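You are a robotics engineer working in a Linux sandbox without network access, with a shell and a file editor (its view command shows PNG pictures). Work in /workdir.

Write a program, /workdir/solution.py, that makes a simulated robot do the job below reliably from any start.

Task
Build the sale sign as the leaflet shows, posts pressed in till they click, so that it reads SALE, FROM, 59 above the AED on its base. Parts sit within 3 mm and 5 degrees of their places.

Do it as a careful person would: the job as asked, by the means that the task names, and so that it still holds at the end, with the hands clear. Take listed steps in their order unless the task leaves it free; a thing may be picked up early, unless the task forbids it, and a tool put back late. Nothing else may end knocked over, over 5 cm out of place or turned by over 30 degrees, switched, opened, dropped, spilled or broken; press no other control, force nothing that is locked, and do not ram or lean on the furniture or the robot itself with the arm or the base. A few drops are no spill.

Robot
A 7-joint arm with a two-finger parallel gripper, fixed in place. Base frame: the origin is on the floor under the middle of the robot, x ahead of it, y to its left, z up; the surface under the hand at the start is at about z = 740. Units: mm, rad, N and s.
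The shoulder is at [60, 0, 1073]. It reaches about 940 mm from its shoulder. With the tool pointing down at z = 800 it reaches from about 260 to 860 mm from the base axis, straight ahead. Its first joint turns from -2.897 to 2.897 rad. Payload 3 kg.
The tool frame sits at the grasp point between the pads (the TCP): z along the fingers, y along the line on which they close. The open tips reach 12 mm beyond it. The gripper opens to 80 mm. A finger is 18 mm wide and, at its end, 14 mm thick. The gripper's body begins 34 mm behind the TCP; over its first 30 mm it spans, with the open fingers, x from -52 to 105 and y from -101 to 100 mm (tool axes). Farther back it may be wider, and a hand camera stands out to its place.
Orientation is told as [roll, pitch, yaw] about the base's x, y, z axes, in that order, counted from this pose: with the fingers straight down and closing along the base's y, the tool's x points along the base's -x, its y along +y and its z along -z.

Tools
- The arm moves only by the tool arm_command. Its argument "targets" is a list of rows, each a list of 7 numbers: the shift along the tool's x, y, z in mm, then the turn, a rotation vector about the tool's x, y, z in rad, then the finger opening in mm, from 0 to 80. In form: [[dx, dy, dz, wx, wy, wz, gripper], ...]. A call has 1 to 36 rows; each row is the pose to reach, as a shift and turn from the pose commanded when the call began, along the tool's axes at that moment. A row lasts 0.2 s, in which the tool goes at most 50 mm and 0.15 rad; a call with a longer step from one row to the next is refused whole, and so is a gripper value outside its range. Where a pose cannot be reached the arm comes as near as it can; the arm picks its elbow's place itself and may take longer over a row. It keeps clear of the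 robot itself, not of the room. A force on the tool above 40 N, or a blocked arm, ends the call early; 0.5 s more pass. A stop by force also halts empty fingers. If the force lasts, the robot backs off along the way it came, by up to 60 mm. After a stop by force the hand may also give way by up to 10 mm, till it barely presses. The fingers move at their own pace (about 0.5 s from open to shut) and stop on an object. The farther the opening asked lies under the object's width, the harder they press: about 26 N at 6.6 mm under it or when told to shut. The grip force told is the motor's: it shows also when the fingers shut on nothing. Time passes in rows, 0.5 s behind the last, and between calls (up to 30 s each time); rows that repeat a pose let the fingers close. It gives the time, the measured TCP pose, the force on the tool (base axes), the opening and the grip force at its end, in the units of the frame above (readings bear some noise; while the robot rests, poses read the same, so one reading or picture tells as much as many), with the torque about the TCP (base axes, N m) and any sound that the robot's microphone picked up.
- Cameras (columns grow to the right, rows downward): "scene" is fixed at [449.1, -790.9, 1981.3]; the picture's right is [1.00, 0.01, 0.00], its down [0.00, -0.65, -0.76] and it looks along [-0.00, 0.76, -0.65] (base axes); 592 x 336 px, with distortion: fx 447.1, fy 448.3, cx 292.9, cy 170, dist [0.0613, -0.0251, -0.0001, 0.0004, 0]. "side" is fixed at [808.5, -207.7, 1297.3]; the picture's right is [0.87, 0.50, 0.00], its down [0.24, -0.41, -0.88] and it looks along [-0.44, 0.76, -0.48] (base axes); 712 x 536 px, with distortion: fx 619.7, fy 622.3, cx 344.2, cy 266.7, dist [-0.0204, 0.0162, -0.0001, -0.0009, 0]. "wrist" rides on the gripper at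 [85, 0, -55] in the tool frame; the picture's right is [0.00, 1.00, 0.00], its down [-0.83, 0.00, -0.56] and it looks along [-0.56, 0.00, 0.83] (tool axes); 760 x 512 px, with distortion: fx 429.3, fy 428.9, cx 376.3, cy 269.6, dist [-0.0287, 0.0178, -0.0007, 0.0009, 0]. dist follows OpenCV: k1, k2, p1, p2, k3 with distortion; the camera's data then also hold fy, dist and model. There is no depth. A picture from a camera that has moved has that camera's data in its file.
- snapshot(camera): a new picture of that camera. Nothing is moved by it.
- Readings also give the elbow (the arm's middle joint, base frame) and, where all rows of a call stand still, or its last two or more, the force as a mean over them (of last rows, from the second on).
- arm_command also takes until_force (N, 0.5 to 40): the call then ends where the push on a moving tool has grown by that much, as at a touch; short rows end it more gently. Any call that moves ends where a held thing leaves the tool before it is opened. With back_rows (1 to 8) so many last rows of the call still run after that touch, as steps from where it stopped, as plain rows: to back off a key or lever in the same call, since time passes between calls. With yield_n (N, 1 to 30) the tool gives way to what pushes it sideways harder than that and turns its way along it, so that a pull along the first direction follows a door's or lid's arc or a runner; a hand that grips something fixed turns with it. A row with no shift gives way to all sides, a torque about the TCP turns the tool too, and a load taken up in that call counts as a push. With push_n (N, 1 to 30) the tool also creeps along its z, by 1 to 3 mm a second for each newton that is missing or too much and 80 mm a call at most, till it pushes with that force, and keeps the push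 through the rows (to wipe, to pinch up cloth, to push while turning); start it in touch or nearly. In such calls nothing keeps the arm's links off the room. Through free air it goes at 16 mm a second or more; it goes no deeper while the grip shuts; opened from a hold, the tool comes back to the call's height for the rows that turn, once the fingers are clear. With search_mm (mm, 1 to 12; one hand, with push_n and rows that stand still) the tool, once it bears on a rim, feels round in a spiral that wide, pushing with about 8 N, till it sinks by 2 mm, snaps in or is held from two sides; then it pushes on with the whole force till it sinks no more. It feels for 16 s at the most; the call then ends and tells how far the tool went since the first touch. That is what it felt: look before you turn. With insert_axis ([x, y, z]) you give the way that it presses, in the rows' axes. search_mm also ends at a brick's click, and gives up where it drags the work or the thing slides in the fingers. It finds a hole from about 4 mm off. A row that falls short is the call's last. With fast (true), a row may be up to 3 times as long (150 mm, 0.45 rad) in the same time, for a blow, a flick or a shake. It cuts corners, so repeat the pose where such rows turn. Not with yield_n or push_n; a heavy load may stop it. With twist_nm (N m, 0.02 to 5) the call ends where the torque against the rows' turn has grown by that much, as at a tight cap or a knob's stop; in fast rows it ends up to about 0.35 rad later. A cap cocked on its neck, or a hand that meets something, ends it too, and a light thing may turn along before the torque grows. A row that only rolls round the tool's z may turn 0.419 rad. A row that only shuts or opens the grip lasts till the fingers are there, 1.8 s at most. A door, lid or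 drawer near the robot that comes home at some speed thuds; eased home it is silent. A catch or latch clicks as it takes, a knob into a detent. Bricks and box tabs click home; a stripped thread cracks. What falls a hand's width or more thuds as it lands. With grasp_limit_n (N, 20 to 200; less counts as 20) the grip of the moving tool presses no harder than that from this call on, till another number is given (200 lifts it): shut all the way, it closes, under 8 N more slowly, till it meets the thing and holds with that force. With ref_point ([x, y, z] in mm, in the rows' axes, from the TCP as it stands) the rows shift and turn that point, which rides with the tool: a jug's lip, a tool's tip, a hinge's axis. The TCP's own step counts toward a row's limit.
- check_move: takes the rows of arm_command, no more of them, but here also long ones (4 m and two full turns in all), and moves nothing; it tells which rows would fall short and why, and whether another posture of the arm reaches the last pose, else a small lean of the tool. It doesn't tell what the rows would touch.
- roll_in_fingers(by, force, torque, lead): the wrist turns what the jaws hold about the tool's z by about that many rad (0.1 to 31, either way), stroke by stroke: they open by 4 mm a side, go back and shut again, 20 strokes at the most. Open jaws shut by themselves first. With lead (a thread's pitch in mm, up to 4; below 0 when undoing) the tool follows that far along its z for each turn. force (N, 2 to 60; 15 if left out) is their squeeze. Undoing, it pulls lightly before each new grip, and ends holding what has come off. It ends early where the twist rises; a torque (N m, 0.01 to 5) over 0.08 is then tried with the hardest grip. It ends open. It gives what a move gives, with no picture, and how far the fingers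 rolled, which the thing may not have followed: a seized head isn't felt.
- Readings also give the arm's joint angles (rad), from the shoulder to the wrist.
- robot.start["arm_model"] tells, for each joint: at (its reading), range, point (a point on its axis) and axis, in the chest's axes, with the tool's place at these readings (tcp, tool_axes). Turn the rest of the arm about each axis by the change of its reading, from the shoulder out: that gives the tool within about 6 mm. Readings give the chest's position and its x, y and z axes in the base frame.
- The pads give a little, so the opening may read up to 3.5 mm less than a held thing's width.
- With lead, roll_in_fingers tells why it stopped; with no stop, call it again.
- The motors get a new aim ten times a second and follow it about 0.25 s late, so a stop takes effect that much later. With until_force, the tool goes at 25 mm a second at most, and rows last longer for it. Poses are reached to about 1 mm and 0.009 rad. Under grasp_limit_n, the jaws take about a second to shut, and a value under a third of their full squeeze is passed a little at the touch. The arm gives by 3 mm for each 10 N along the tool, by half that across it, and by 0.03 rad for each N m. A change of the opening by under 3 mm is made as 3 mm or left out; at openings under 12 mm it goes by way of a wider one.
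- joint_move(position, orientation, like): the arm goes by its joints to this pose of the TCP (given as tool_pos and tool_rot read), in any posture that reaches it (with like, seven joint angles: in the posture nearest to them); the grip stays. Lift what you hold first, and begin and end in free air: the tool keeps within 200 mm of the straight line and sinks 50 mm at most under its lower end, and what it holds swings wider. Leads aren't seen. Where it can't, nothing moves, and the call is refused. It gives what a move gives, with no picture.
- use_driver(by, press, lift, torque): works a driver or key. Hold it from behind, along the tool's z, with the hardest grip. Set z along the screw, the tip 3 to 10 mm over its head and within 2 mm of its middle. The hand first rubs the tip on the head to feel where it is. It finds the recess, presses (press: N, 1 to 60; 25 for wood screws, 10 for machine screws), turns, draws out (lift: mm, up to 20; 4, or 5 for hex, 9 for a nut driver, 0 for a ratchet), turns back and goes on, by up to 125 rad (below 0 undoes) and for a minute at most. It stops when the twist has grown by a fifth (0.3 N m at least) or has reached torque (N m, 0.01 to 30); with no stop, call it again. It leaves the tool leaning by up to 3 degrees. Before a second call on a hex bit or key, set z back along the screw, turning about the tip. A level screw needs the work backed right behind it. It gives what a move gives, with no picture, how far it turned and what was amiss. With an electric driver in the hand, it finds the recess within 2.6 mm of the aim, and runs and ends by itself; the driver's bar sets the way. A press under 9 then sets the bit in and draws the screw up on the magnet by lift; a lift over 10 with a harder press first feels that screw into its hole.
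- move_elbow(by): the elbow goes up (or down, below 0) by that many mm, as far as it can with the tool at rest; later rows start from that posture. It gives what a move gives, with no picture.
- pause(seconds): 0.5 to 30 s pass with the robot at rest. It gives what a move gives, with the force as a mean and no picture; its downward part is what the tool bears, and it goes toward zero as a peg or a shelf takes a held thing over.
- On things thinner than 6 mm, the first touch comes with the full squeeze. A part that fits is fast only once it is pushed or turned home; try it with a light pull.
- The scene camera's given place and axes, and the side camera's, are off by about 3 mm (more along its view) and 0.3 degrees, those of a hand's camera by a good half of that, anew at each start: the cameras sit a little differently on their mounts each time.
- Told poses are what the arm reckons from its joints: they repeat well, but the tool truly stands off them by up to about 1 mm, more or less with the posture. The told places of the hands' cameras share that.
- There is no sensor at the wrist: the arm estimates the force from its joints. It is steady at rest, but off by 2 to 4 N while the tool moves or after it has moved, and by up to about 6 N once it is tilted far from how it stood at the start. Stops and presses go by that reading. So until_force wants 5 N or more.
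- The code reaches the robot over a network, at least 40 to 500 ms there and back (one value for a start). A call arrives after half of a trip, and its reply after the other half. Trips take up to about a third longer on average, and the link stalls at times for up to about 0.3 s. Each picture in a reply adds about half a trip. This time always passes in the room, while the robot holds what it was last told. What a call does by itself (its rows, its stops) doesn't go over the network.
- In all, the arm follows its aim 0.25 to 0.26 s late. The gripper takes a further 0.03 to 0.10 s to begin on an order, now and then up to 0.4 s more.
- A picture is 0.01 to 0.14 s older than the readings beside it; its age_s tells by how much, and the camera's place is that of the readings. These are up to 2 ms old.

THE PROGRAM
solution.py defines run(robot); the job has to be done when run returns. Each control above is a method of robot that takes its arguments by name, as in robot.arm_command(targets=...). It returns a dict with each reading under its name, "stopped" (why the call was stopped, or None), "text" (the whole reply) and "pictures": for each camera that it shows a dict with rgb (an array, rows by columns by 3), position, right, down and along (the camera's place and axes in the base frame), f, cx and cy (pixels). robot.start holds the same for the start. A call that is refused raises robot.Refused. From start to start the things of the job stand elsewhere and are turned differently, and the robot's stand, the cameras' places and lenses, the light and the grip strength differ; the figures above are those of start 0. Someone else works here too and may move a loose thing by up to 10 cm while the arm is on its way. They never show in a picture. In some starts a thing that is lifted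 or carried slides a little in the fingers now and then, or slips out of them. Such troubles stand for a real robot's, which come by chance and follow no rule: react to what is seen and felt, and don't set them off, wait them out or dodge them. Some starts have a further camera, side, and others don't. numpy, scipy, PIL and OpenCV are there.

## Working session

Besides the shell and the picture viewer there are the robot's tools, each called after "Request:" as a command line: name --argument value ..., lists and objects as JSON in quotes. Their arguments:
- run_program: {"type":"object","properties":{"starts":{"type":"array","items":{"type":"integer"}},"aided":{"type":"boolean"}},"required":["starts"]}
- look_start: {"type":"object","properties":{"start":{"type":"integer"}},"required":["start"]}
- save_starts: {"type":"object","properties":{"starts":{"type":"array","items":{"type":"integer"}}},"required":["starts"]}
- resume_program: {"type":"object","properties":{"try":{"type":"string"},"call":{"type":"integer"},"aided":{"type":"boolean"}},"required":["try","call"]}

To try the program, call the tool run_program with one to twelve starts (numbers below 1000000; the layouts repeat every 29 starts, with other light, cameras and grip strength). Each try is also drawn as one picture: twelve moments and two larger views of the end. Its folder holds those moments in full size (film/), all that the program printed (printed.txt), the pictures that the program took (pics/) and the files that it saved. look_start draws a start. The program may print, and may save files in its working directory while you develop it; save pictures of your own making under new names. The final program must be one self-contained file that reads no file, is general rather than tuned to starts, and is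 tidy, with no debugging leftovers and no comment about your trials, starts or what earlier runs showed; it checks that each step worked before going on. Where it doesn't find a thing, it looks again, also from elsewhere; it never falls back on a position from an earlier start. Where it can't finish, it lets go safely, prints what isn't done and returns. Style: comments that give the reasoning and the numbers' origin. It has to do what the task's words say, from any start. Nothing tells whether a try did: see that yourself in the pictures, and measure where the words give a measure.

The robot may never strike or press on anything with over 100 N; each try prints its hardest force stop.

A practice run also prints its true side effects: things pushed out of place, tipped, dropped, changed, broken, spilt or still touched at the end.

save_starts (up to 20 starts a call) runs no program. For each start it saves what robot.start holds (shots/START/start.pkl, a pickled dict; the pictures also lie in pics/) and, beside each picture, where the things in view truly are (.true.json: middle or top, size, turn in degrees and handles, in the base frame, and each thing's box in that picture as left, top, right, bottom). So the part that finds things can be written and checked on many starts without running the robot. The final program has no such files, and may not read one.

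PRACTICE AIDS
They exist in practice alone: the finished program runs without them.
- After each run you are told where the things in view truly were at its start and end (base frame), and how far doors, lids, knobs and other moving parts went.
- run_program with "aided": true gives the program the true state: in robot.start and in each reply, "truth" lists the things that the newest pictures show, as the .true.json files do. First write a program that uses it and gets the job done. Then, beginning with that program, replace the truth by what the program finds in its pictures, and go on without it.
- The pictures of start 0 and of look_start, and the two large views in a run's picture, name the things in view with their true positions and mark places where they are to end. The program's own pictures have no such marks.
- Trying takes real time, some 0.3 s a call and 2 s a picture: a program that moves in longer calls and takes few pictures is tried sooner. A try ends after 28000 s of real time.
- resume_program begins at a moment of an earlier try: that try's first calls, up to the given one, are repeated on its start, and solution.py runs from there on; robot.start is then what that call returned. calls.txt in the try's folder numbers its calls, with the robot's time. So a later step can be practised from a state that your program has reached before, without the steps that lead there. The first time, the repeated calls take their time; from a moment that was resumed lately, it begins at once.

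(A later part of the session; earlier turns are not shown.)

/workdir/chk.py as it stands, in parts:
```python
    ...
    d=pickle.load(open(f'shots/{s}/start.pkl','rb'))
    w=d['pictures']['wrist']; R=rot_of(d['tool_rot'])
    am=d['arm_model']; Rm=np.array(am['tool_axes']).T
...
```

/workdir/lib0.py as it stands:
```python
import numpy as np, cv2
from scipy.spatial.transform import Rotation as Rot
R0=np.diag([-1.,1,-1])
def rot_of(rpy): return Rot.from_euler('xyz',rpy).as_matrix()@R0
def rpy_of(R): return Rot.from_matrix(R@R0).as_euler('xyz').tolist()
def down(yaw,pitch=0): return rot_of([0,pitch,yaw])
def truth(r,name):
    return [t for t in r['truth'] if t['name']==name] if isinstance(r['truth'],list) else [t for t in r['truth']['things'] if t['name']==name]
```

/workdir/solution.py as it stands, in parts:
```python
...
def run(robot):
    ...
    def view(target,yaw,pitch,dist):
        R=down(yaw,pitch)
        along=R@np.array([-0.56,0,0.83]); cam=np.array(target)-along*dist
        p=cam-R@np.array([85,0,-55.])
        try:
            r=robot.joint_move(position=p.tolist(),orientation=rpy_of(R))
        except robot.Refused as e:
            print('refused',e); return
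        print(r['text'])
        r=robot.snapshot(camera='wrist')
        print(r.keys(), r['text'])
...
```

View /workdir/v/z.png

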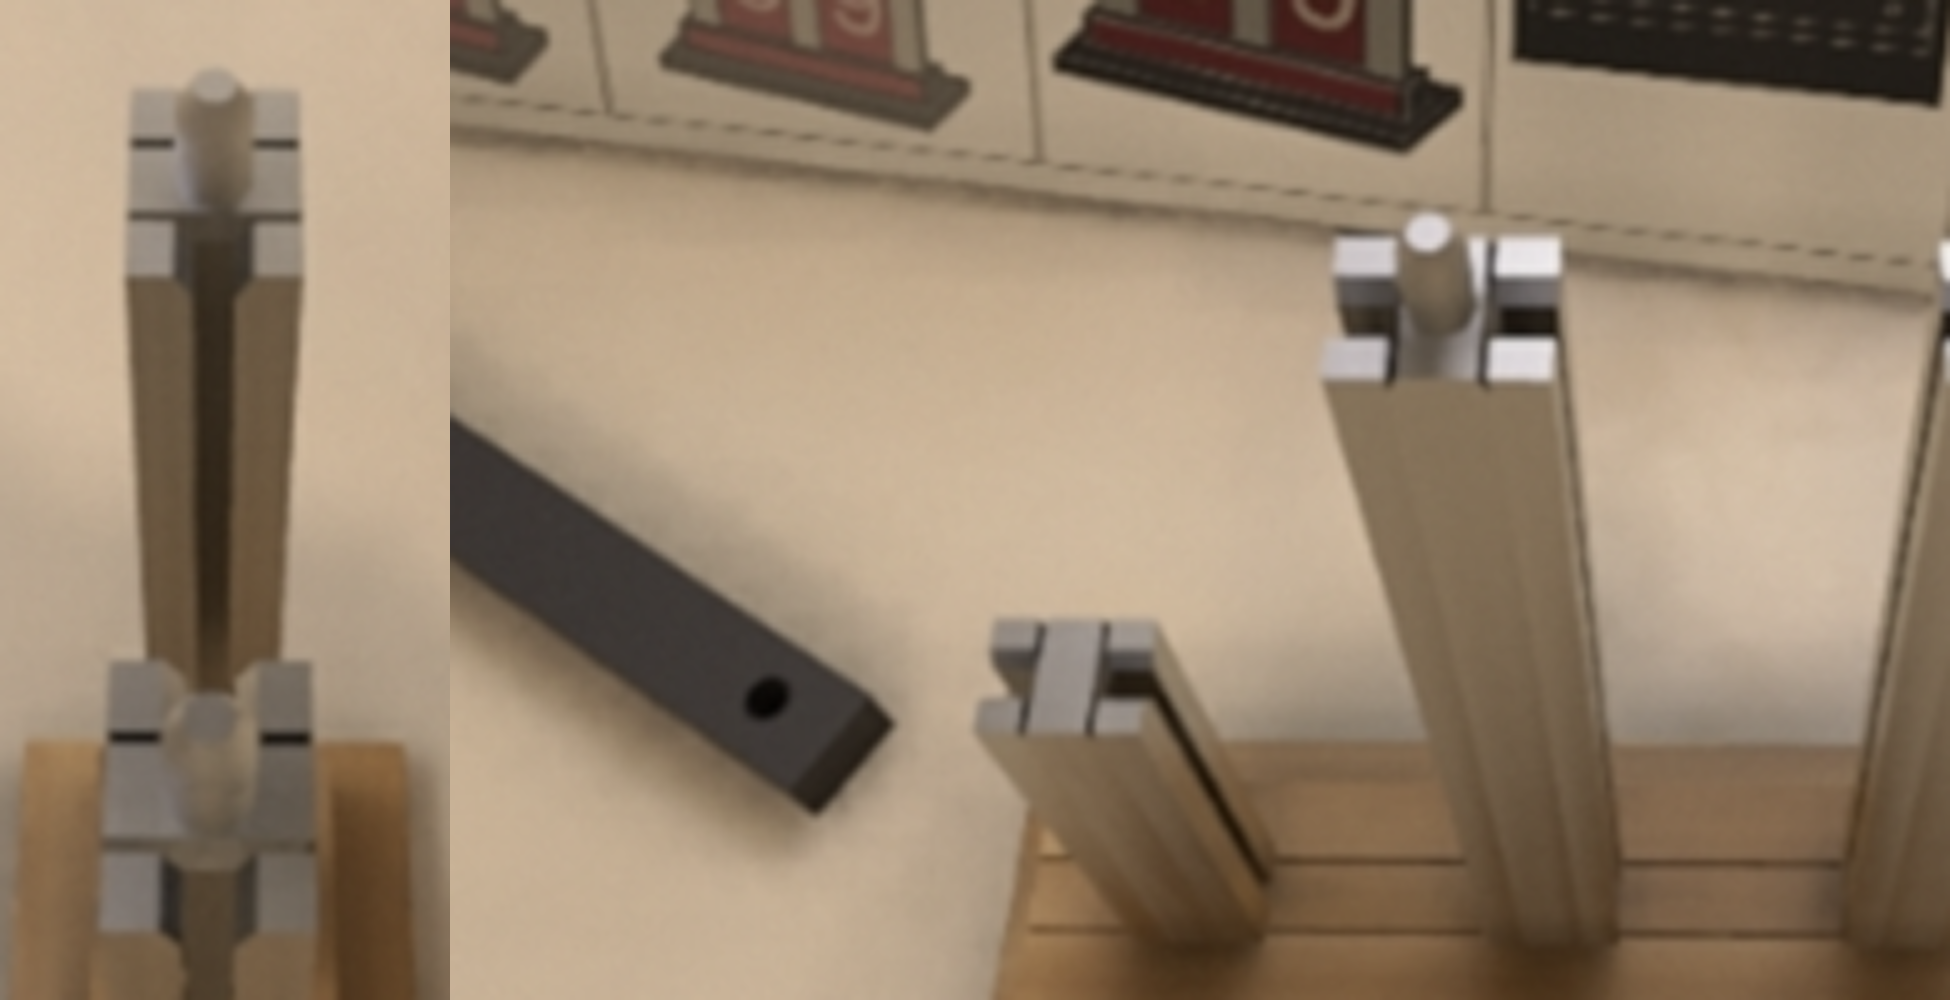

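```bash
cd /workdir; cat >> lib0.py <<'EOF'
import pickle
np.set_printoptions(precision=2,suppress=True,linewidth=200)
def Rz(a): return Rot.from_rotvec([0,0,a]).as_matrix()
def Ry(a): return Rot.from_rotvec([0,a,0]).as_matrix()
def Rx(a): return Rot.from_rotvec([a,0,0]).as_matrix()
class A:
    def __init__(s,robot):
        s.robot=robot; s.grip=80; s.note(robot.start); s.log=[]; s.truth=robot.start.get('truth')
    def note(s,r):
        s.r=r
        if 'tool_pos' in r:
            s.pos=np.array(r['tool_pos']); s.R=rot_of(r['tool_rot']); s.q=np.array(r['joint angles'])
        return r
    def show(s,tag=''):
        r=s.r
        extra=[l for l in r['text'].split('\n') if l.split(':')[0] not in ('time_s','tool_pos','tool_rot','contact_force','torque','opening','finger_force','joint angles','elbow','chest position','chest axes')]
        print(tag,'t',r['time_s'],r['tool_pos'],r['tool_rot'],'F',r['contact_force'],'M',r['torque'],'o',r['opening'],r['finger_force'],r['stopped'],extra)
    def jm(s,p,R,**k):
        return s.note(s.robot.joint_move(position=[float(x) for x in p],orientation=rpy_of(R),**k))
    def rows(s,rows,**k):
        return s.note(s.robot.arm_command(targets=[[float(x) for x in r] for r in rows],**k))
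    def go(s,p,R=None,step=40,**k):
        R=s.R if R is None else R
        d=s.R.T@(np.array(p)-s.pos); w=Rot.from_matrix(s.R.T@R).as_rotvec()
        n=int(max(1,np.ceil(np.linalg.norm(d)/step),np.ceil(np.linalg.norm(w)/0.12)))
        n=min(n,36)
        return s.rows([[*(d*i/n),*(w*i/n),s.grip] for i in range(1,n+1)],**k)
    def by(s,d,**k): return s.go(s.pos+np.array(d),**k)
    def jaw(s,g,**k):
        s.grip=g; return s.rows([[0,0,0,0,0,0,g]],**k)
    def pause(s,t=0.5): return s.note(s.robot.pause(seconds=t))
    def snap(s,c='wrist',tag=''):
        r=s.robot.snapshot(camera=c); p=r['pictures'][c]; s.truth=r.get('truth')
        s.log.append(dict(tag=tag,cam=c,pic=p,pos=s.pos,R=s.R,q=s.q,opening=s.r['opening'],truth=s.truth))
        pickle.dump(s.log,open('log.pkl','wb'))
        return p
    def view(s,target,yaw,pitch,dist,tag='',roll=0):
        R=Rz(yaw)@Ry(pitch)@Rx(roll)@R0
        along=R@np.array([-0.56,0,0.83]); cam=np.array(target)-along*dist
        try: s.jm(cam-R@np.array([85,0,-55.]),R)
        except s.robot.Refused as e:
            print('refused',tag,e); return
        s.pause(1.0); return s.snap(tag=tag)
EOF
cat lib0.py > solution.py; cat >> solution.py <<'EOF'
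def run(robot):
    a=A(robot)
    def rep(tag):
        a.show(tag); p=a.snap(tag=tag)
        Rc=np.array([p['right'],p['down'],p['along']]).T
        print('   cam',p['position'],a.R.T@(p['position']-a.pos),np.round(a.R.T@p['along'],4).tolist(),a.q.tolist())
    a.jm([450,300,1000],down(0.5)); rep('jm')
    a.pause(); rep('pause'); a.pause(1); rep('pause')
    r=a.rows([[0,0,0,0,0,0,80]]); print(r.keys(), list(r['pictures'])); rep('null')
    for d in [[.3,0,0],[.3,0,0],[.3,0,0],[-.3,0,0],[-.3,0,0],[-.3,0,0],[0,1,0],[0,-1,0],[0,0,20],[0,0,-20]]:
        a.rows([[*d,0,0,0,80]]); rep(str(d))
    for w in [[.003,0,0],[.003,0,0],[-.003,0,0],[-.003,0,0]]:
        a.rows([[0,0,0,*w,80]]); rep(str(w))
    for p,y in [([500,300,1000],0.5),([450,400,950],1.0),([400,300,1050],2.0),([450,300,1000],0.5)]:
        a.go(p,down(y)); rep('go'+str(p)); a.pause(); rep('pause')
        a.go(p,down(y)); rep('again')
    print(robot.start['pictures']['side']['position'],robot.start['pictures']['side']['along'])
EOF
```

```text
(no output)
```

Request:
run_program --starts '[9]' --aided true

```text
start 9: the program ran to its end; ended at 44 s after 60 calls; force stops 0; side effects: none; picture: runs/004_start9/film.png
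truly, at the start (base frame, mm): sign base middle [416.0, 340.0, 757.0], turned -54.0 degrees; number nine card middle [313.0, 830.0, 798.0], turned -38.0 degrees; number five card middle [447.0, 726.0, 798.0], turned -38.0 degrees; red word strip middle [312.0, 673.0, 768.0], turned -38.0 degrees; white word strip middle [348.0, 720.0, 773.0], turned -38.0 degrees; black top bar middle [530.0, 486.0, 748.0], turned -66.0 degrees; long post middle [663.0, 291.0, 862.0], turned -35.0 degrees; short post middle [614.0, 326.0, 809.0], turned -35.0 degrees; long post middle [711.0, 256.0, 862.0], turned -35.0 degrees; post holder middle [663.0, 291.0, 754.0], turned -35.0 degrees; sale sign leaflet middle [721.0, 567.0, 873.0], turned -43.0 degrees; card rack middle [342.0, 728.0, 751.0], turned -38.0 degrees; number three card middle [380.0, 778.0, 798.0], turned -38.0 degrees
truly, at the end (base frame, mm): sign base middle [416.0, 340.0, 757.0], turned -54.0 degrees; number nine card middle [313.0, 830.0, 798.0], turned -38.0 degrees; number five card middle [447.0, 726.0, 798.0], turned -38.0 degrees; red word strip middle [312.0, 673.0, 768.0], turned -38.0 degrees; white word strip middle [348.0, 720.0, 773.0], turned -38.0 degrees; black top bar middle [530.0, 486.0, 748.0], turned -66.0 degrees; long post middle [663.0, 291.0, 862.0], turned -35.0 degrees; short post middle [614.0, 326.0, 809.0], turned -35.0 degrees; long post middle [711.0, 256.0, 862.0], turned -35.0 degrees; post holder middle [663.0, 291.0, 754.0], turned -35.0 degrees; sale sign leaflet middle [721.0, 567.0, 873.0], turned -43.0 degrees
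09, 0.787, -0.211]
pause t 30.8 [448.9, 400.1, 949.5] [0.004, -0.003, 1.002] F [0.8, -2.6, 0.7] M [0.08, 0.22, -0.17] o 80.0 0.1 None ['mean force: [0.74, -2.51, 0.75]']
   cam [ 403.4  328.9 1003.9] [ 84.33   0.21 -54.65] [-0.5633, -0.0, 0.8262] [0.817, 0.183, -0.017, 2.169, 0.01, 0.785, -0.211]
again t 32.0 [449.9, 400.5, 950.4] [-0.003, 0.002, 1.004] F [0.9, -1.6, 0.0] M [-0.03, 0.26, -0.2] o 80.0 0.0 None ["joints allow a turn about the tool's z of: [2.269, -3.491]"]
   cam [ 403.8  329.7 1005.5] [ 84.59   0.71 -54.93] [-0.5626, -0.0006, 0.8267] [0.819, 0.187, -0.019, 2.162, 0.0, 0.794, -0.202]
go[400, 300, 1050] t 34.7 [400.3, 299.5, 1050.4] [0.002, -0.005, 2.002] F [-0.6, -0.9, -1.4] M [-0.03, 0.01, -0.39] o 80.0 0.0 None ["joints allow a turn about the tool's z of: [3.491, -2.443]"]
   cam [ 435.7  223.3 1104.5] [ 83.75  -0.2  -54.52] [-0.5615, -0.0006, 0.8275] [0.775, -0.258, -0.052, 2.41, -0.01, 0.99, -1.272]
pause t 36.2 [400.5, 299.9, 1050.2] [0.003, -0.004, 1.999] F [-0.5, -1.0, -1.5] M [-0.03, 0.01, -0.35] o 80.0 0.0 None ['mean force: [-0.51, -1.07, -1.43]']
   cam [ 435.7  223.4 1104.5] [ 83.99  -0.09 -54.64] [-0.562, -0.0004, 0.8272] [0.775, -0.257, -0.051, 2.409, -0.01, 0.991, -1.267]
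again t 37.4 [399.9, 299.6, 1050.1] [-0.002, 0.004, 1.997] F [0.7, -0.5, -1.3] M [-0.03, 0.13, -0.33] o 80.0 0.1 None ["joints allow a turn about the tool's z of: [3.491, -2.443]"]
   cam [ 434.6  223.2 1104.9] [ 84.13  -0.12 -54.46] [-0.5634, 0.0008, 0.8262] [0.773, -0.26, -0.047, 2.412, -0.019, 0.988, -1.258]
go[450, 300, 1000] t 41.0 [449.7, 300.3, 999.6] [-0.002, 0.004, 0.497] F [-0.1, -0.7, -0.3] M [-0.07, -0.1, -0.18] o 80.0 0.0 None ["joints allow a turn about the tool's z of: [1.92, -3.84]"]
   cam [ 375.5  260.6 1054.6] [ 84.37   0.37 -54.66] [-0.5631, 0.0016, 0.8265] [0.611, -0.072, 0.047, 2.351, 0.002, 0.867, 0.159]
pause t 42.5 [449.7, 300.4, 999.8] [-0.002, 0.003, 0.501] F [-0.3, -0.9, -0.1] M [-0.06, -0.12, -0.19] o 80.0 0.0 None ['mean force: [-0.25, -0.89, -0.09]']
   cam [ 375.5  260.5 1054.6] [ 84.41   0.53 -54.55] [-0.5625, 0.0002, 0.8269] [0.611, -0.073, 0.045, 2.351, 0.002, 0.866, 0.154]
again t 43.8 [449.8, 300.0, 1000.0] [0.003, -0.005, 0.503] F [0.0, -1.1, -0.7] M [-0.05, -0.08, -0.21] o 80.0 0.0 None ["joints allow a turn about the tool's z of: [1.92, -3.84]"]
   cam [ 375.4  259.4 1053.9] [ 84.49   0.46 -54.32] [-0.5611, -0.0008, 0.8278] [0.611, -0.077, 0.045, 2.358, 0.007, 0.855, 0.148]
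[  746.1 -1122.2  1397.6] [-0.17  0.94 -0.29]
```

```bash
cd /workdir; cut -c1-170 runs/004_start9/printed.txt | sed 's/M \[.*//' | head -56; ls runs/004_start9/pics | wc -l; ls runs/004_start9
```

```text
jm t 1.8 [449.9, 300.0, 1000.0] [0.003, 0.0, 0.497] F [-0.3, -0.7, -0.4] 
   cam [ 375.2  260.5 1054.5] [ 84.5    1.06 -54.5 ] [-0.5624, 0.0001, 0.8268] [0.785, -0.075, -0.129, 2.354, -0.007, 0.862, 0.164]
pause t 3.3 [449.9, 300.1, 1000.0] [0.002, 0.0, 0.496] F [-0.3, -0.8, -0.4] 
   cam [ 375.1  260.6 1054.5] [ 84.58   0.97 -54.5 ] [-0.5622, 0.0006, 0.8269] [0.785, -0.075, -0.129, 2.354, -0.009, 0.862, 0.166]
pause t 5.3 [449.9, 300.1, 1000.0] [0.002, 0.0, 0.496] F [-0.4, -0.9, -0.3] 
   cam [ 375.1  260.6 1054.5] [ 84.58   0.97 -54.5 ] [-0.5623, 0.0007, 0.8269] [0.785, -0.075, -0.129, 2.354, -0.009, 0.862, 0.166]
dict_keys(['stopped', 'text', 'time_s', 'tool_pos', 'tool_rot', 'contact_force', 'mean force', 'torque', 'opening', 'finger_force', 'joint angles', 'elbow', "joints allow
null t 6.5 [449.9, 300.1, 1000.0] [0.002, 0.0, 0.496] F [-0.3, -0.9, -0.3] 
   cam [ 375.1  260.6 1054.5] [ 84.58   0.97 -54.5 ] [-0.5623, 0.0007, 0.8269] [0.785, -0.075, -0.129, 2.354, -0.009, 0.862, 0.166]
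[0.3, 0, 0] t 7.7 [449.9, 300.1, 1000.0] [0.002, 0.0, 0.496] F [-0.3, -0.9, -0.3] 
   cam [ 375.1  260.6 1054.5] [ 84.58   0.97 -54.5 ] [-0.5623, 0.0007, 0.8269] [0.785, -0.075, -0.129, 2.354, -0.009, 0.862, 0.166]
[0.3, 0, 0] t 8.8 [449.9, 300.1, 1000.0] [0.002, 0.0, 0.496] F [-0.3, -0.8, -0.4] 
   cam [ 375.1  260.6 1054.5] [ 84.58   0.97 -54.5 ] [-0.5623, 0.0007, 0.8269] [0.785, -0.075, -0.129, 2.354, -0.009, 0.862, 0.166]
[0.3, 0, 0] t 10.0 [449.1, 299.9, 1000.2] [0.002, 0.0, 0.496] F [0.2, -0.7, -0.8] 
   cam [ 374.1  260.  1054.6] [ 84.95   0.71 -54.4 ] [-0.5623, 0.0005, 0.827] [0.785, -0.079, -0.129, 2.356, -0.01, 0.862, 0.168]
[-0.3, 0, 0] t 11.2 [449.1, 299.9, 1000.1] [0.002, 0.0, 0.496] F [0.1, -0.8, -0.8] 
   cam [ 374.1  260.  1054.6] [ 84.95   0.71 -54.5 ] [-0.5622, 0.0005, 0.8271] [0.785, -0.077, -0.129, 2.356, -0.01, 0.862, 0.168]
[-0.3, 0, 0] t 12.3 [449.9, 300.0, 1000.0] [0.002, 0.0, 0.496] F [0.6, -1.8, -0.7] 
   cam [ 375.1  260.3 1054.3] [ 84.68   0.79 -54.3 ] [-0.5622, 0.0004, 0.827] [0.785, -0.075, -0.129, 2.354, -0.009, 0.862, 0.166]
[-0.3, 0, 0] t 13.5 [450.0, 300.1, 1000.2] [0.002, 0.0, 0.496] F [0.8, -1.9, -0.8] 
   cam [ 375.1  260.3 1054.4] [ 84.82   0.75 -54.2 ] [-0.5624, 0.0005, 0.8269] [0.785, -0.075, -0.129, 2.354, -0.009, 0.862, 0.166]
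[0, 1, 0] t 14.7 [449.6, 301.1, 999.9] [0.002, 0.0, 0.496] F [0.6, -1.6, -0.6] 
   cam [ 375.   261.4 1054.6] [ 84.5   0.7 -54.7] [-0.5623, 0.0005, 0.827] [0.785, -0.073, -0.127, 2.353, -0.009, 0.862, 0.169]
[0, -1, 0] t 15.9 [450.0, 299.9, 1000.1] [0.003, 0.0, 0.496] F [0.3, -1.2, -0.9] 
   cam [ 375.1  260.5 1054.4] [ 84.62   1.16 -54.3 ] [-0.5623, -0.0002, 0.8269] [0.785, -0.075, -0.129, 2.354, -0.009, 0.862, 0.166]
[0, 0, 20] t 17.3 [450.2, 300.3, 979.6] [0.002, 0.0, 0.496] F [-1.1, 0.8, -0.7] 
   cam [ 375.5  260.5 1034.3] [ 84.64   0.66 -54.7 ] [-0.5622, 0.0006, 0.8269] [0.782, -0.04, -0.127, 2.374, -0.003, 0.81, 0.162]
[0, 0, -20] t 18.5 [450.0, 300.2, 1000.2] [0.003, 0.0, 0.496] F [-0.9, -0.3, -3.0] 
   cam [ 375.4  260.6 1054.4] [ 84.46   0.84 -54.2 ] [-0.5623, -0.0002, 0.827] [0.78, -0.075, -0.124, 2.353, -0.009, 0.862, 0.166]
[0.003, 0, 0] t 19.7 [450.1, 300.3, 999.9] [0.002, 0.0, 0.496] F [-0.7, -0.2, -3.1] 
   cam [ 375.4  260.6 1054.3] [ 84.59   0.74 -54.4 ] [-0.5622, 0.0006, 0.827] [0.78, -0.073, -0.124, 2.353, -0.009, 0.862, 0.166]
[0.003, 0, 0] t 20.9 [450.0, 300.4, 999.9] [-0.007, 0.002, 0.496] F [-0.9, 0.2, -2.8] 
   cam [ 375.3  261.2 1054.6] [ 84.46   0.69 -54.54] [-0.5626, 0.0007, 0.8268] [0.78, -0.072, -0.122, 2.351, -0.019, 0.866, 0.175]
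[-0.003, 0, 0] t 22.0 [450.0, 300.4, 999.9] [-0.005, 0.002, 0.496] F [-0.9, 0.3, -2.8] 
   cam [ 375.3  261.2 1054.6] [ 84.46   0.8  -54.54] [-0.5627, -0.0009, 0.8268] [0.78, -0.073, -0.122, 2.351, -0.019, 0.866, 0.175]
[-0.003, 0, 0] t 23.2 [450.2, 299.8, 999.9] [0.0, 0.002, 0.503] F [0.0, -0.3, -2.1] 
   cam [ 375.6  260.  1054.9] [ 84.66   1.09 -54.83] [-0.5634, -0.0008, 0.8262] [0.778, -0.073, -0.124, 2.353, -0.01, 0.864, 0.162]
go[500, 300, 1000] t 24.6 [500.1, 299.7, 1000.7] [0.0, 0.003, 0.503] F [0.0, -1.4, -1.8] 
   cam [ 425.3  259.9 1054.9] [ 84.88   1.19 -53.95] [-0.5633, -0.0005, 0.8263] [0.744, 0.04, -0.147, 2.211, 0.009, 0.894, 0.089]
pause t 26.1 [499.7, 299.7, 1000.2] [0.0, 0.002, 0.501] F [0.4, -1.7, -1.9] 
   cam [ 425.1  259.9 1054.9] [ 84.66   0.92 -54.53] [-0.5635, 0.0005, 0.8261] [0.745, 0.038, -0.147, 2.215, 0.007, 0.888, 0.093]
again t 27.3 [500.5, 299.9, 1000.2] [-0.002, -0.005, 0.494] F [0.1, -1.6, -1.9] 
   cam [ 425.2  260.4 1054.4] [ 84.75   0.82 -54.63] [-0.5622, 0.0011, 0.827] [0.745, 0.038, -0.147, 2.218, 0.003, 0.88, 0.101]
go[450, 400, 950] t 29.3 [448.8, 400.6, 949.3] [0.002, -0.002, 1.005] F [0.8, -2.5, 0.7] 
   cam [ 403.3  329.2 1003.9] [ 84.56   0.24 -54.77] [-0.564, 0.0003, 0.8257] [0.817, 0.185, -0.017, 2.168, 0.009, 0.787, -0.211]
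pause t 30.8 [448.9, 400.1, 949.5] [0.004, -0.003, 1.002] F [0.8, -2.6, 0.7] 
   cam [ 403.4  328.9 1003.9] [ 84.33   0.21 -54.65] [-0.5633, -0.0, 0.8262] [0.817, 0.183, -0.017, 2.169, 0.01, 0.785, -0.211]
again t 32.0 [449.9, 400.5, 950.4] [-0.003, 0.002, 1.004] F [0.9, -1.6, 0.0] 
   cam [ 403.8  329.7 1005.5] [ 84.59   0.71 -54.93] [-0.5626, -0.0006, 0.8267] [0.819, 0.187, -0.019, 2.162, 0.0, 0.794, -0.202]
go[400, 300, 1050] t 34.7 [400.3, 299.5, 1050.4] [0.002, -0.005, 2.002] F [-0.6, -0.9, -1.4] 
   cam [ 435.7  223.3 1104.5] [ 83.75  -0.2  -54.52] [-0.5615, -0.0006, 0.8275] [0.775, -0.258, -0.052, 2.41, -0.01, 0.99, -1.272]
pause t 36.2 [400.5, 299.9, 1050.2] [0.003, -0.004, 1.999] F [-0.5, -1.0, -1.5] 
   cam [ 435.7  223.4 1104.5] [ 83.99  -0.09 -54.64] [-0.562, -0.0004, 0.8272] [0.775, -0.257, -0.051, 2.409, -0.01, 0.991, -1.267]
again t 37.4 [399.9, 299.6, 1050.1] [-0.002, 0.004, 1.997] F [0.7, -0.5, -1.3] 
   cam [ 434.6  223.2 1104.9] [ 84.13  -0.12 -54.46] [-0.5634, 0.0008, 0.8262] [0.773, -0.26, -0.047, 2.412, -0.019, 0.988, -1.258]
go[450, 300, 1000] t 41.0 [449.7, 300.3, 999.6] [-0.002, 0.004, 0.497] F [-0.1, -0.7, -0.3] 
66
calls.txt
film
film.png
log.pkl
pics
printed.txt
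solution.py
```

```bash
cd /workdir; grep dict_keys runs/004_start9/printed.txt; python3 -c "
import pickle
for s in range(40):
    d=pickle.load(open(f'shots/{s}/start.pkl','rb')); p=d['pictures']['side']; print(s,p['position'],p['along'],p['f'],d['pictures']['scene']['f'])
"
```

```text
dict_keys(['stopped', 'text', 'time_s', 'tool_pos', 'tool_rot', 'contact_force', 'mean force', 'torque', 'opening', 'finger_force', 'joint angles', 'elbow', "joints allow a turn about the tool's z of", 'chest position', 'chest axes', 'truth', 'pictures']) []
0 [ 808.5 -207.7 1297.3] [-0.4377  0.7619 -0.4775] 619.7 447.1
1 [  557.8 -1129.9  1229. ] [-0.0572  0.9804 -0.1883] 721.0 443.3
2 [ 492.  -380.8 1129.5] [-0.0095  0.9759 -0.218 ] 666.8 364.6
3 [ 311.  -343.3 1173.8] [ 0.066   0.9506 -0.3034] 563.5 447.1
4 [ 879.5 -681.6 1191.3] [-0.3496  0.9004 -0.2588] 721.0 344.3
5 [ 783.4 -730.9 1226.6] [-0.2407  0.9432 -0.2291] 721.0 447.1
6 [  254.2 -1067.6  1485.3] [ 0.104   0.9242 -0.3676] 721.0 335.2
7 [ 791.1 -802.3 1134. ] [-0.1936  0.9648 -0.1778] 721.0 383.9
8 [ 489.6 -680.2 1168.8] [-0.0722  0.9789 -0.1912] 721.0 434.1
9 [  746.1 -1122.2  1397.6] [-0.1734  0.9417 -0.2882] 721.0 447.1
10 [ 794.9 -732.9 1178.4] [-0.2317  0.9482 -0.2174] 721.0 380.7
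11 [1046.7 -549.5 1321.8] [-0.4425  0.8118 -0.3811] 721.0 411.3
12 [ 349.9 -446.4 1181.7] [ 0.0956  0.9246 -0.3687] 696.6 372.9
13 [  718.  -1020.5  1489.2] [-0.1281  0.9264 -0.3542] 721.0 447.1
14 [ 639.3 -376.3 1078.5] [-0.1523  0.9778 -0.1441] 665.2 447.1
15 [ 714.6 -695.9 1342.5] [-0.1955  0.8962 -0.3983] 721.0 335.1
16 [ 741.7 -924.7 1515.8] [-0.2134  0.8968 -0.3875] 721.0 405.8
17 [ 393.5 -687.4 1265.3] [ 0.0667  0.9421 -0.3285] 721.0 383.2
18 [  -48.8 -1387.9  1377.5] [ 0.4438  0.8416 -0.3079] 721.0 447.1
19 [ 991.3 -939.  1296.2] [-0.3221  0.9184 -0.23  ] 721.0 432.9
20 [ 525.3 -512.8 1106.6] [-0.0656  0.9805 -0.1854] 664.4 447.1
21 [ 528.5 -673.8 1233.7] [-0.014   0.9539 -0.2999] 721.0 359.4
22 [ 791.  -962.2 1446.5] [-0.2648  0.8941 -0.3612] 721.0 325.6
23 [ 911.7 -690.6 1219.4] [-0.3778  0.879  -0.2908] 721.0 332.5
24 [ 524.6 -659.4 1218.2] [-0.058   0.9702 -0.2352] 721.0 446.6
25 [ 154.2 -492.3 1152. ] [ 0.4497  0.8404 -0.3024] 643.8 379.8
26 [ 587.  -648.6 1327.8] [-0.1963  0.9081 -0.3699] 721.0 426.8
27 [ 722.5 -950.8 1509.7] [-0.2008  0.9002 -0.3864] 721.0 391.4
28 [-379.2  311.8 1092.1] [ 0.9708  0.1445 -0.1915] 667.5 370.2
29 [ 351.3 -739.4 1182.8] [ 0.065   0.9709 -0.2304] 721.0 405.0
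30 [ 570.  -655.1 1417.6] [-0.0816  0.9107 -0.405 ] 721.0 324.5
31 [1000.7 -144.7 1205.9] [-0.5665  0.7466 -0.3489] 610.6 447.1
32 [ 699.3 -231.6 1235.2] [-0.2876  0.8542 -0.4332] 688.7 355.1
33 [  461.2 -1095.3  1529.6] [-0.0236  0.9165 -0.3994] 721.0 347.0
34 [ 749.1 -666.5 1451.6] [-0.2158  0.8861 -0.4101] 721.0 447.1
35 [ 990.  -975.2 1344.3] [-0.3438  0.8942 -0.2868] 721.0 447.1
36 [ 459.4 -835.9 1207.2] [ 0.047   0.9725 -0.228 ] 721.0 447.1
37 [  460.8 -1004.1  1427.3] [-0.0613  0.9478 -0.313 ] 721.0 447.1
38 [  871.3 -1053.4  1494.9] [-0.2573  0.9031 -0.3439] 721.0 447.1
39 [ 592.8 -437.4 1081.4] [-0.0969  0.9766 -0.192 ] 686.8 447.1
```

```bash
cd /workdir; cat lib0.py > solution.py; cat >> solution.py <<'EOF'
def run(robot):
    a=A(robot)
    s=robot.start['pictures']['side']
    a.jm([350,300,1150],down(0.5))
    # hand seen square on by the side camera
    R=np.array([-s['right'],s['along'],s['down']]).T
    U,_,Vt=np.linalg.svd(R); R=U@Vt; print(np.linalg.det(R))
    p=s['position']+s['along']*450+s['down']*110
    a.jm(p,R); a.pause(1); a.show(); a.snap('side','hand_xz')
    a.jaw(0); a.pause(1); a.show(); a.snap('side','hand_xz0'); a.snap('wrist','shut')
    a.jm(p,R@Rz(-np.pi/2)); a.pause(1); a.show(); a.snap('side','hand_yz0')
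    a.jaw(80); a.pause(1); a.snap('side','hand_yz')
    a.jm([350,300,1100],down(0.5))
    b=np.radians(48)
    for k,(yaw,pitch,dist) in enumerate([(b,0,230),(b+np.pi/2,0,200),(b+np.pi,0,230),(b+np.pi/2,0.5,200),(b-np.pi/2,0,200),(b+np.pi/4,0.2,260),(b+3*np.pi/4,0.2,260)]):
        a.view([337,422,774],yaw,pitch,dist,'base')
    b=np.radians(-11)
    for k,(yaw,pitch,dist) in enumerate([(b,0,200),(b+np.pi/2,0,180),(b+np.pi/2,0.5,180),(b+np.pi,0,200)]):
        a.view([407,265,756],yaw,pitch,dist,'bar')
    a.jm([450,300,1150],down(0.5))
    b=np.radians(-20)
    for k,(yaw,pitch,dist) in enumerate([(b,0,200),(b+np.pi/2,0,200),(b+np.pi/2,0.4,200),(b+np.pi,0,200),(b+np.pi/4,0,200),(b+np.pi/2,-0.4,250)]):
        a.view([638,362,960],yaw,pitch,dist,'posts')
    a.jm([350,500,1150],down(0.5))
    b=np.radians(-28)
    for k,(yaw,pitch,dist) in enumerate([(b+np.pi/2,0,300),(b+np.pi/2,0.3,230),(b+np.pi/4,0,280),(b+3*np.pi/4,0,280),(b+np.pi,0,280),(b+np.pi/2,-0.3,260)]):
        a.view([333,735,790],yaw,pitch,dist,'rack')
    # does the rack slide? hook the shut fingers behind its front rail
    c=np.array([308,684,0.]); ey=Rz(b)[:,1]
    R=down(b+np.pi/2)
    a.jm(c+ey*30+[0,0,900],R); a.jaw(0)
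    a.go(c+ey*30+[0,0,764],R,until_force=8); a.show('down')
    for i in range(4):
        a.by(-ey*12,step=3,until_force=12); a.show('pull')
    a.by(ey*6); a.by([0,0,150]); a.jaw(80); a.view([333,735,790],b+np.pi/2,0,300,'rack2'); print(a.truth)
    # move the base by 90 mm
    b=np.radians(48)
    a.jm([337,422,900],down(b)); a.go([337,422,767],down(b)); a.jaw(0); a.show('grip base'); a.by([0,0,15]); a.pause(); a.show('lift')
    a.by([90,0,0]); a.by([0,0,-18],until_force=8); a.show('set'); a.jaw(80); a.by([0,0,150]); a.snap()
EOF
```

```text
(no output)
```

Request:
run_program --starts '[0]' --aided true

```text
start 0: the program ran to its end; ended at 167 s after 107 calls; force stops 0; side effects: none; picture: runs/005_start0/film.png
truly, at the start (base frame, mm): sign base middle [337.0, 422.0, 757.0], turned 48.0 degrees; number nine card middle [284.0, 840.0, 798.0], turned -28.0 degrees; number five card middle [433.0, 759.0, 798.0], turned -28.0 degrees; red word strip middle [308.0, 684.0, 768.0], turned -28.0 degrees; white word strip middle [337.0, 737.0, 773.0], turned -28.0 degrees; black top bar middle [407.0, 265.0, 748.0], turned -11.0 degrees; long post middle [638.0, 362.0, 862.0], turned -20.0 degrees; short post middle [581.0, 383.0, 809.0], turned -20.0 degrees; long post middle [694.0, 342.0, 862.0], turned -20.0 degrees
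truly, at the end (base frame, mm): sign base middle [427.0, 423.0, 757.0], turned 48.0 degrees; number five card middle [415.0, 727.0, 798.0], turned -28.0 degrees; red word strip middle [291.0, 651.0, 768.0], turned -28.0 degrees; white word strip middle [319.0, 704.0, 773.0], turned -28.0 degrees; black top bar middle [407.0, 265.0, 748.0], turned -11.0 degrees; long post middle [638.0, 362.0, 862.0], turned -20.0 degrees; short post middle [581.0, 383.0, 809.0], turned -20.0 degrees; long post middle [694.0, 342.0, 862.0], turned -20.0 degrees; post holder middle [638.0, 362.0, 754.0], turned -20.0 degrees; card rack middle [312.0, 711.0, 751.0], turned -28.0 degrees; number three card middle [342.0, 767.0, 798.0], turned -28.0 degrees; sale sign leaflet middle [736.0, 680.0, 873.0], turned -44.0 degrees
, 34.0], 'yaw': 48.0, 'tilt': 0, 'foot_top_z': [740.0, 774.0]}, {'name': 'number nine card', 'centre': [268.0, 806.0, 798.0], 'size': [70.0, 3.0, 100.0], 'yaw': -28.0, 'tilt': 0, 'foot_top_z': [748.0, 848.0]}, {'name': 'number five card', 'centre': [415.0, 727.0, 798.0], 'size': [70.0, 3.0, 100.0], 'yaw': -28.0, 'tilt': 0, 'foot_top_z': [748.0, 848.0]}, {'name': 'red word strip', 'centre': [291.0, 651.0, 768.0], 'size': [152.0, 3.0, 40.0], 'yaw': -28.0, 'tilt': 0, 'foot_top_z': [748.0, 788.0]}, {'name': 'white word strip', 'centre': [319.0, 704.0, 773.0], 'size': [152.0, 3.0, 50.0], 'yaw': -28.0, 'tilt': 0, 'foot_top_z': [748.0, 798.0]}, {'name': 'black top bar', 'centre': [407.0, 265.0, 748.0], 'size': [196.0, 22.0, 16.0], 'yaw': -11.0, 'tilt': 0, 'foot_top_z': [740.0, 756.0]}, {'name': 'long post', 'centre': [638.0, 362.0, 862.0], 'size': [22.0, 16.0, 223.0], 'yaw': -20.0, 'tilt': 0, 'foot_top_z': [751.0, 974.0]}, {'name': 'short post', 'centre': [581.0, 383.0, 809.0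], 'size': [22.0, 16.0, 116.0], 'yaw': -20.0, 'tilt': 0, 'foot_top_z': [751.0, 867.0]}, {'name': 'long post', 'centre': [694.0, 342.0, 862.0], 'size': [22.0, 16.0, 223.0], 'yaw': -20.0, 'tilt': 0, 'foot_top_z': [751.0, 974.0]}, {'name': 'number three card', 'centre': [342.0, 767.0, 798.0], 'size': [70.0, 3.0, 100.0], 'yaw': -28.0, 'tilt': 0, 'foot_top_z': [748.0, 848.0]}, {'name': 'card rack', 'centre': [312.0, 711.0, 751.0], 'size': [250.0, 175.0, 22.0], 'yaw': -28.0, 'tilt': 0, 'foot_top_z': [740.0, 762.0]}, {'name': 'sign kit carton', 'centre': [382.0, 1047.0, 780.0], 'size': [250.0, 150.0, 80.0], 'yaw': -49.0, 'tilt': 0, 'foot_top_z': [740.0, 820.0]}]
grip base t 159.0 [337.6, 422.0, 767.5] [0.0, 0.005, 0.838] F [-0.9, 1.0, -0.4] M [-0.33, -0.39, -0.11] o 40.0 26.1 None ['mean force: [-0.74, 1.04, -0.29]', "joints allow a turn about the tool's z of: [2.618, -4.538]"]
lift t 161.3 [337.6, 422.2, 782.2] [-0.002, 0.005, 0.836] F [-0.1, 0.8, -17.7] M [-0.03, 0.03, 0.01] o 40.0 26.1 None ['mean force: [-0.16, 0.9, -17.76]']
set t 164.3 [427.2, 422.5, 768.0] [-0.002, 0.007, 0.836] F [-0.9, 0.3, -19.6] M [-0.04, -0.19, -0.03] o 40.0 25.5 stopped in row 1: the force on the tool changed by as much as was asked; the commanded pose now lies on the row's line, as far along as the tool got ["joints allow a turn about the tool's z of: [2.793, -4.363]", "stopped in row 1: the force on the tool changed by as much as was asked; the commanded pose now lies on the row's line, as far along as the tool got"]
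```

```bash
cd /workdir; cut -c1-330 runs/005_start0/printed.txt | grep -v "^\[{"; python3 -c "
import pickle,cv2,numpy as np
L=pickle.load(open('runs/005_start0/log.pkl','rb'))
print([(i,l['tag']) for i,l in enumerate(L)])
ims=[]
for l in L:
    if l['tag'] in('hand_xz','hand_yz'):
        p=l['pic']; im=cv2.resize(p['rgb'][:,:,::-1],None,fx=2,fy=2,interpolation=cv2.INTER_CUBIC)
        Rc=np.array([p['right'],p['down'],p['along']])
        def pr(x):
            c=Rc@(l['pos']+l['R']@np.array(x)-p['position']); return (int((p['cx']+p['f']*c[0]/c[2])*2),int((p['cy']+p['fy']*c[1]/c[2])*2))
        for u in range(-150,151,25):
            for z in range(-300,26,25):
                cv2.circle(im,pr([u,0,z] if l['tag']=='hand_xz' else [0,u,z]),2 if (u or z) else 5,(0,255,0) if u%100 or z%100 else (0,0,255),-1)
        ims.append(im[:,250:1150])
cv2.imwrite('v/z.png',np.hstack(ims))
"
```

```text
0.9999999999999998
 t 6.0 [637.6, 89.9, 985.5] [-0.499, -0.002, 0.518] F [-0.3, 1.6, -1.2] M [0.01, -0.13, -0.26] o 80.1 0.0 None ['mean force: [-0.05, 1.65, -1.3]']
 t 9.7 [637.6, 89.9, 985.5] [-0.499, -0.002, 0.518] F [0.0, 1.7, -1.2] M [0.0, -0.1, -0.28] o 0.0 20.4 None ['mean force: [-0.06, 1.68, -1.27]']
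 t 14.8 [637.6, 89.8, 986.1] [0.0, 0.499, 2.093] F [-1.1, 2.3, -1.1] M [-0.05, -0.13, -0.35] o 0.0 20.0 None ['mean force: [-1.05, 2.52, -1.01]']
refused rack it found no way there; nothing moved
down t 140.6 [322.4, 709.8, 763.9] [0.0, -0.003, 1.084] F [0.8, -0.1, -0.1] M [-0.02, 0.06, 0.08] o 0.0 20.5 None ["joints allow a turn about the tool's z of: [2.269, -4.014]"]
pull t 142.2 [316.2, 699.8, 763.8] [-0.004, 0.002, 1.082] F [1.8, 2.3, -0.4] M [-0.09, 0.04, 0.06] o 0.0 20.0 None ["joints allow a turn about the tool's z of: [2.269, -4.189]"]
pull t 143.7 [311.0, 689.5, 764.0] [-0.004, 0.002, 1.082] F [2.2, 3.1, 0.3] M [0.0, 0.12, 0.07] o 0.0 20.2 None ["joints allow a turn about the tool's z of: [2.269, -4.189]"]
pull t 145.1 [304.9, 678.5, 764.1] [-0.004, 0.002, 1.082] F [1.6, 4.4, -0.1] M [-0.23, -0.02, 0.02] o 0.0 20.1 None ["joints allow a turn about the tool's z of: [2.269, -4.189]"]
pull t 146.6 [299.7, 668.1, 764.2] [-0.004, 0.002, 1.082] F [1.6, 2.9, -0.4] M [-0.2, 0.01, 0.09] o 0.0 20.3 None ["joints allow a turn about the tool's z of: [2.269, -4.189]"]
grip base t 159.0 [337.6, 422.0, 767.5] [0.0, 0.005, 0.838] F [-0.9, 1.0, -0.4] M [-0.33, -0.39, -0.11] o 40.0 26.1 None ['mean force: [-0.74, 1.04, -0.29]', "joints allow a turn about the tool's z of: [2.618, -4.538]"]
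lift t 161.3 [337.6, 422.2, 782.2] [-0.002, 0.005, 0.836] F [-0.1, 0.8, -17.7] M [-0.03, 0.03, 0.01] o 40.0 26.1 None ['mean force: [-0.16, 0.9, -17.76]']
set t 164.3 [427.2, 422.5, 768.0] [-0.002, 0.007, 0.836] F [-0.9, 0.3, -19.6] M [-0.04, -0.19, -0.03] o 40.0 25.5 stopped in row 1: the force on the tool changed by as much as was asked; the commanded pose now lies on the row's line, as far along as the tool got ["joints allow a turn about the tool's z of: [2.793, -4.363]", "sto
[(0, 'hand_xz'), (1, 'hand_xz0'), (2, 'shut'), (3, 'hand_yz0'), (4, 'hand_yz'), (5, 'base'), (6, 'base'), (7, 'base'), (8, 'base'), (9, 'base'), (10, 'base'), (11, 'base'), (12, 'bar'), (13, 'bar'), (14, 'bar'), (15, 'bar'), (16, 'posts'), (17, 'posts'), (18, 'posts'), (19, 'posts'), (20, 'posts'), (21, 'posts'), (22, 'rack'), (23, 'rack'), (24, 'rack'), (25, 'rack'), (26, 'rack'), (27, 'rack2'), (28, '')]
```

View /workdir/v/z.png

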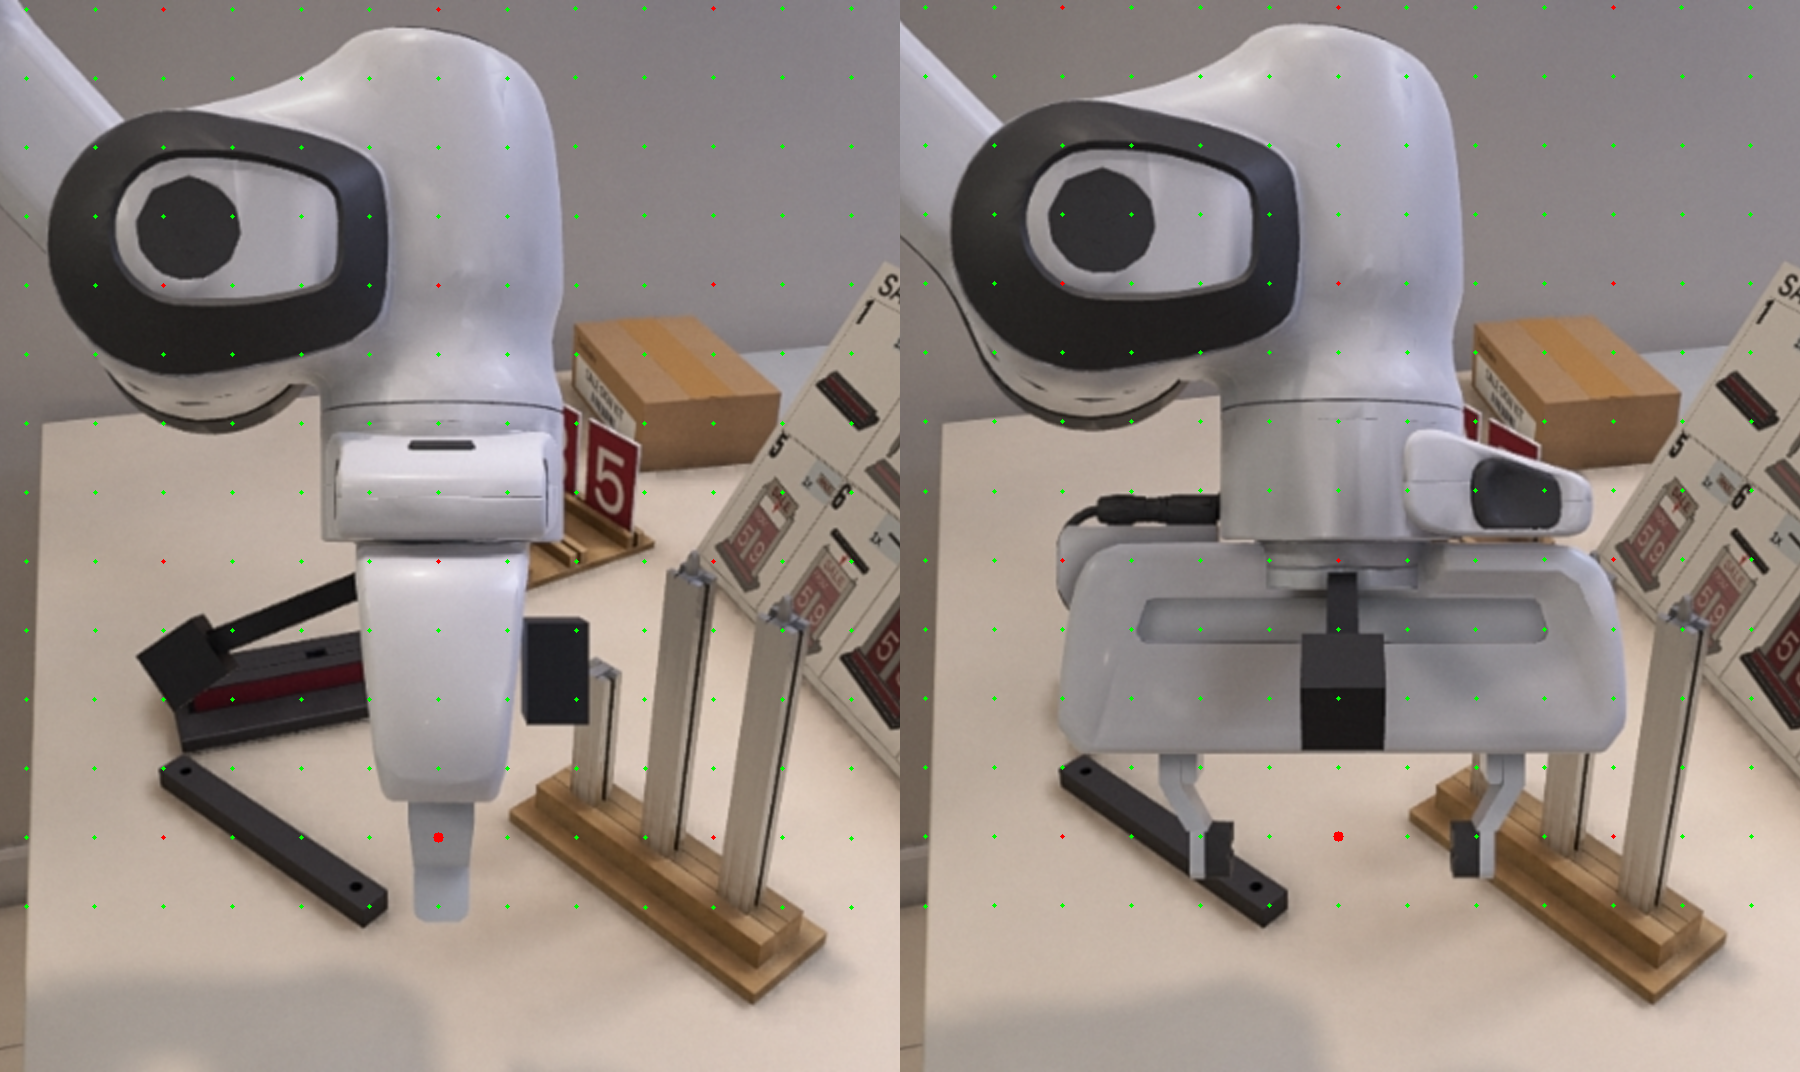

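```bash
cd /workdir; python3 -c "
import pickle,cv2,numpy as np
L=pickle.load(open('runs/005_start0/log.pkl','rb'))
def M(ids,name):
    ims=[L[i]['pic']['rgb'][::-1,::-1,::-1] for i in ids]
    cv2.imwrite(name,np.vstack([np.hstack(ims[i:i+2]) for i in range(0,len(ims),2)]))
M([16,17,18,19,20,21],'v/m1.png'); M([22,23,24,25,13,14],'v/m2.png')
"
```

```text
(no output)
```

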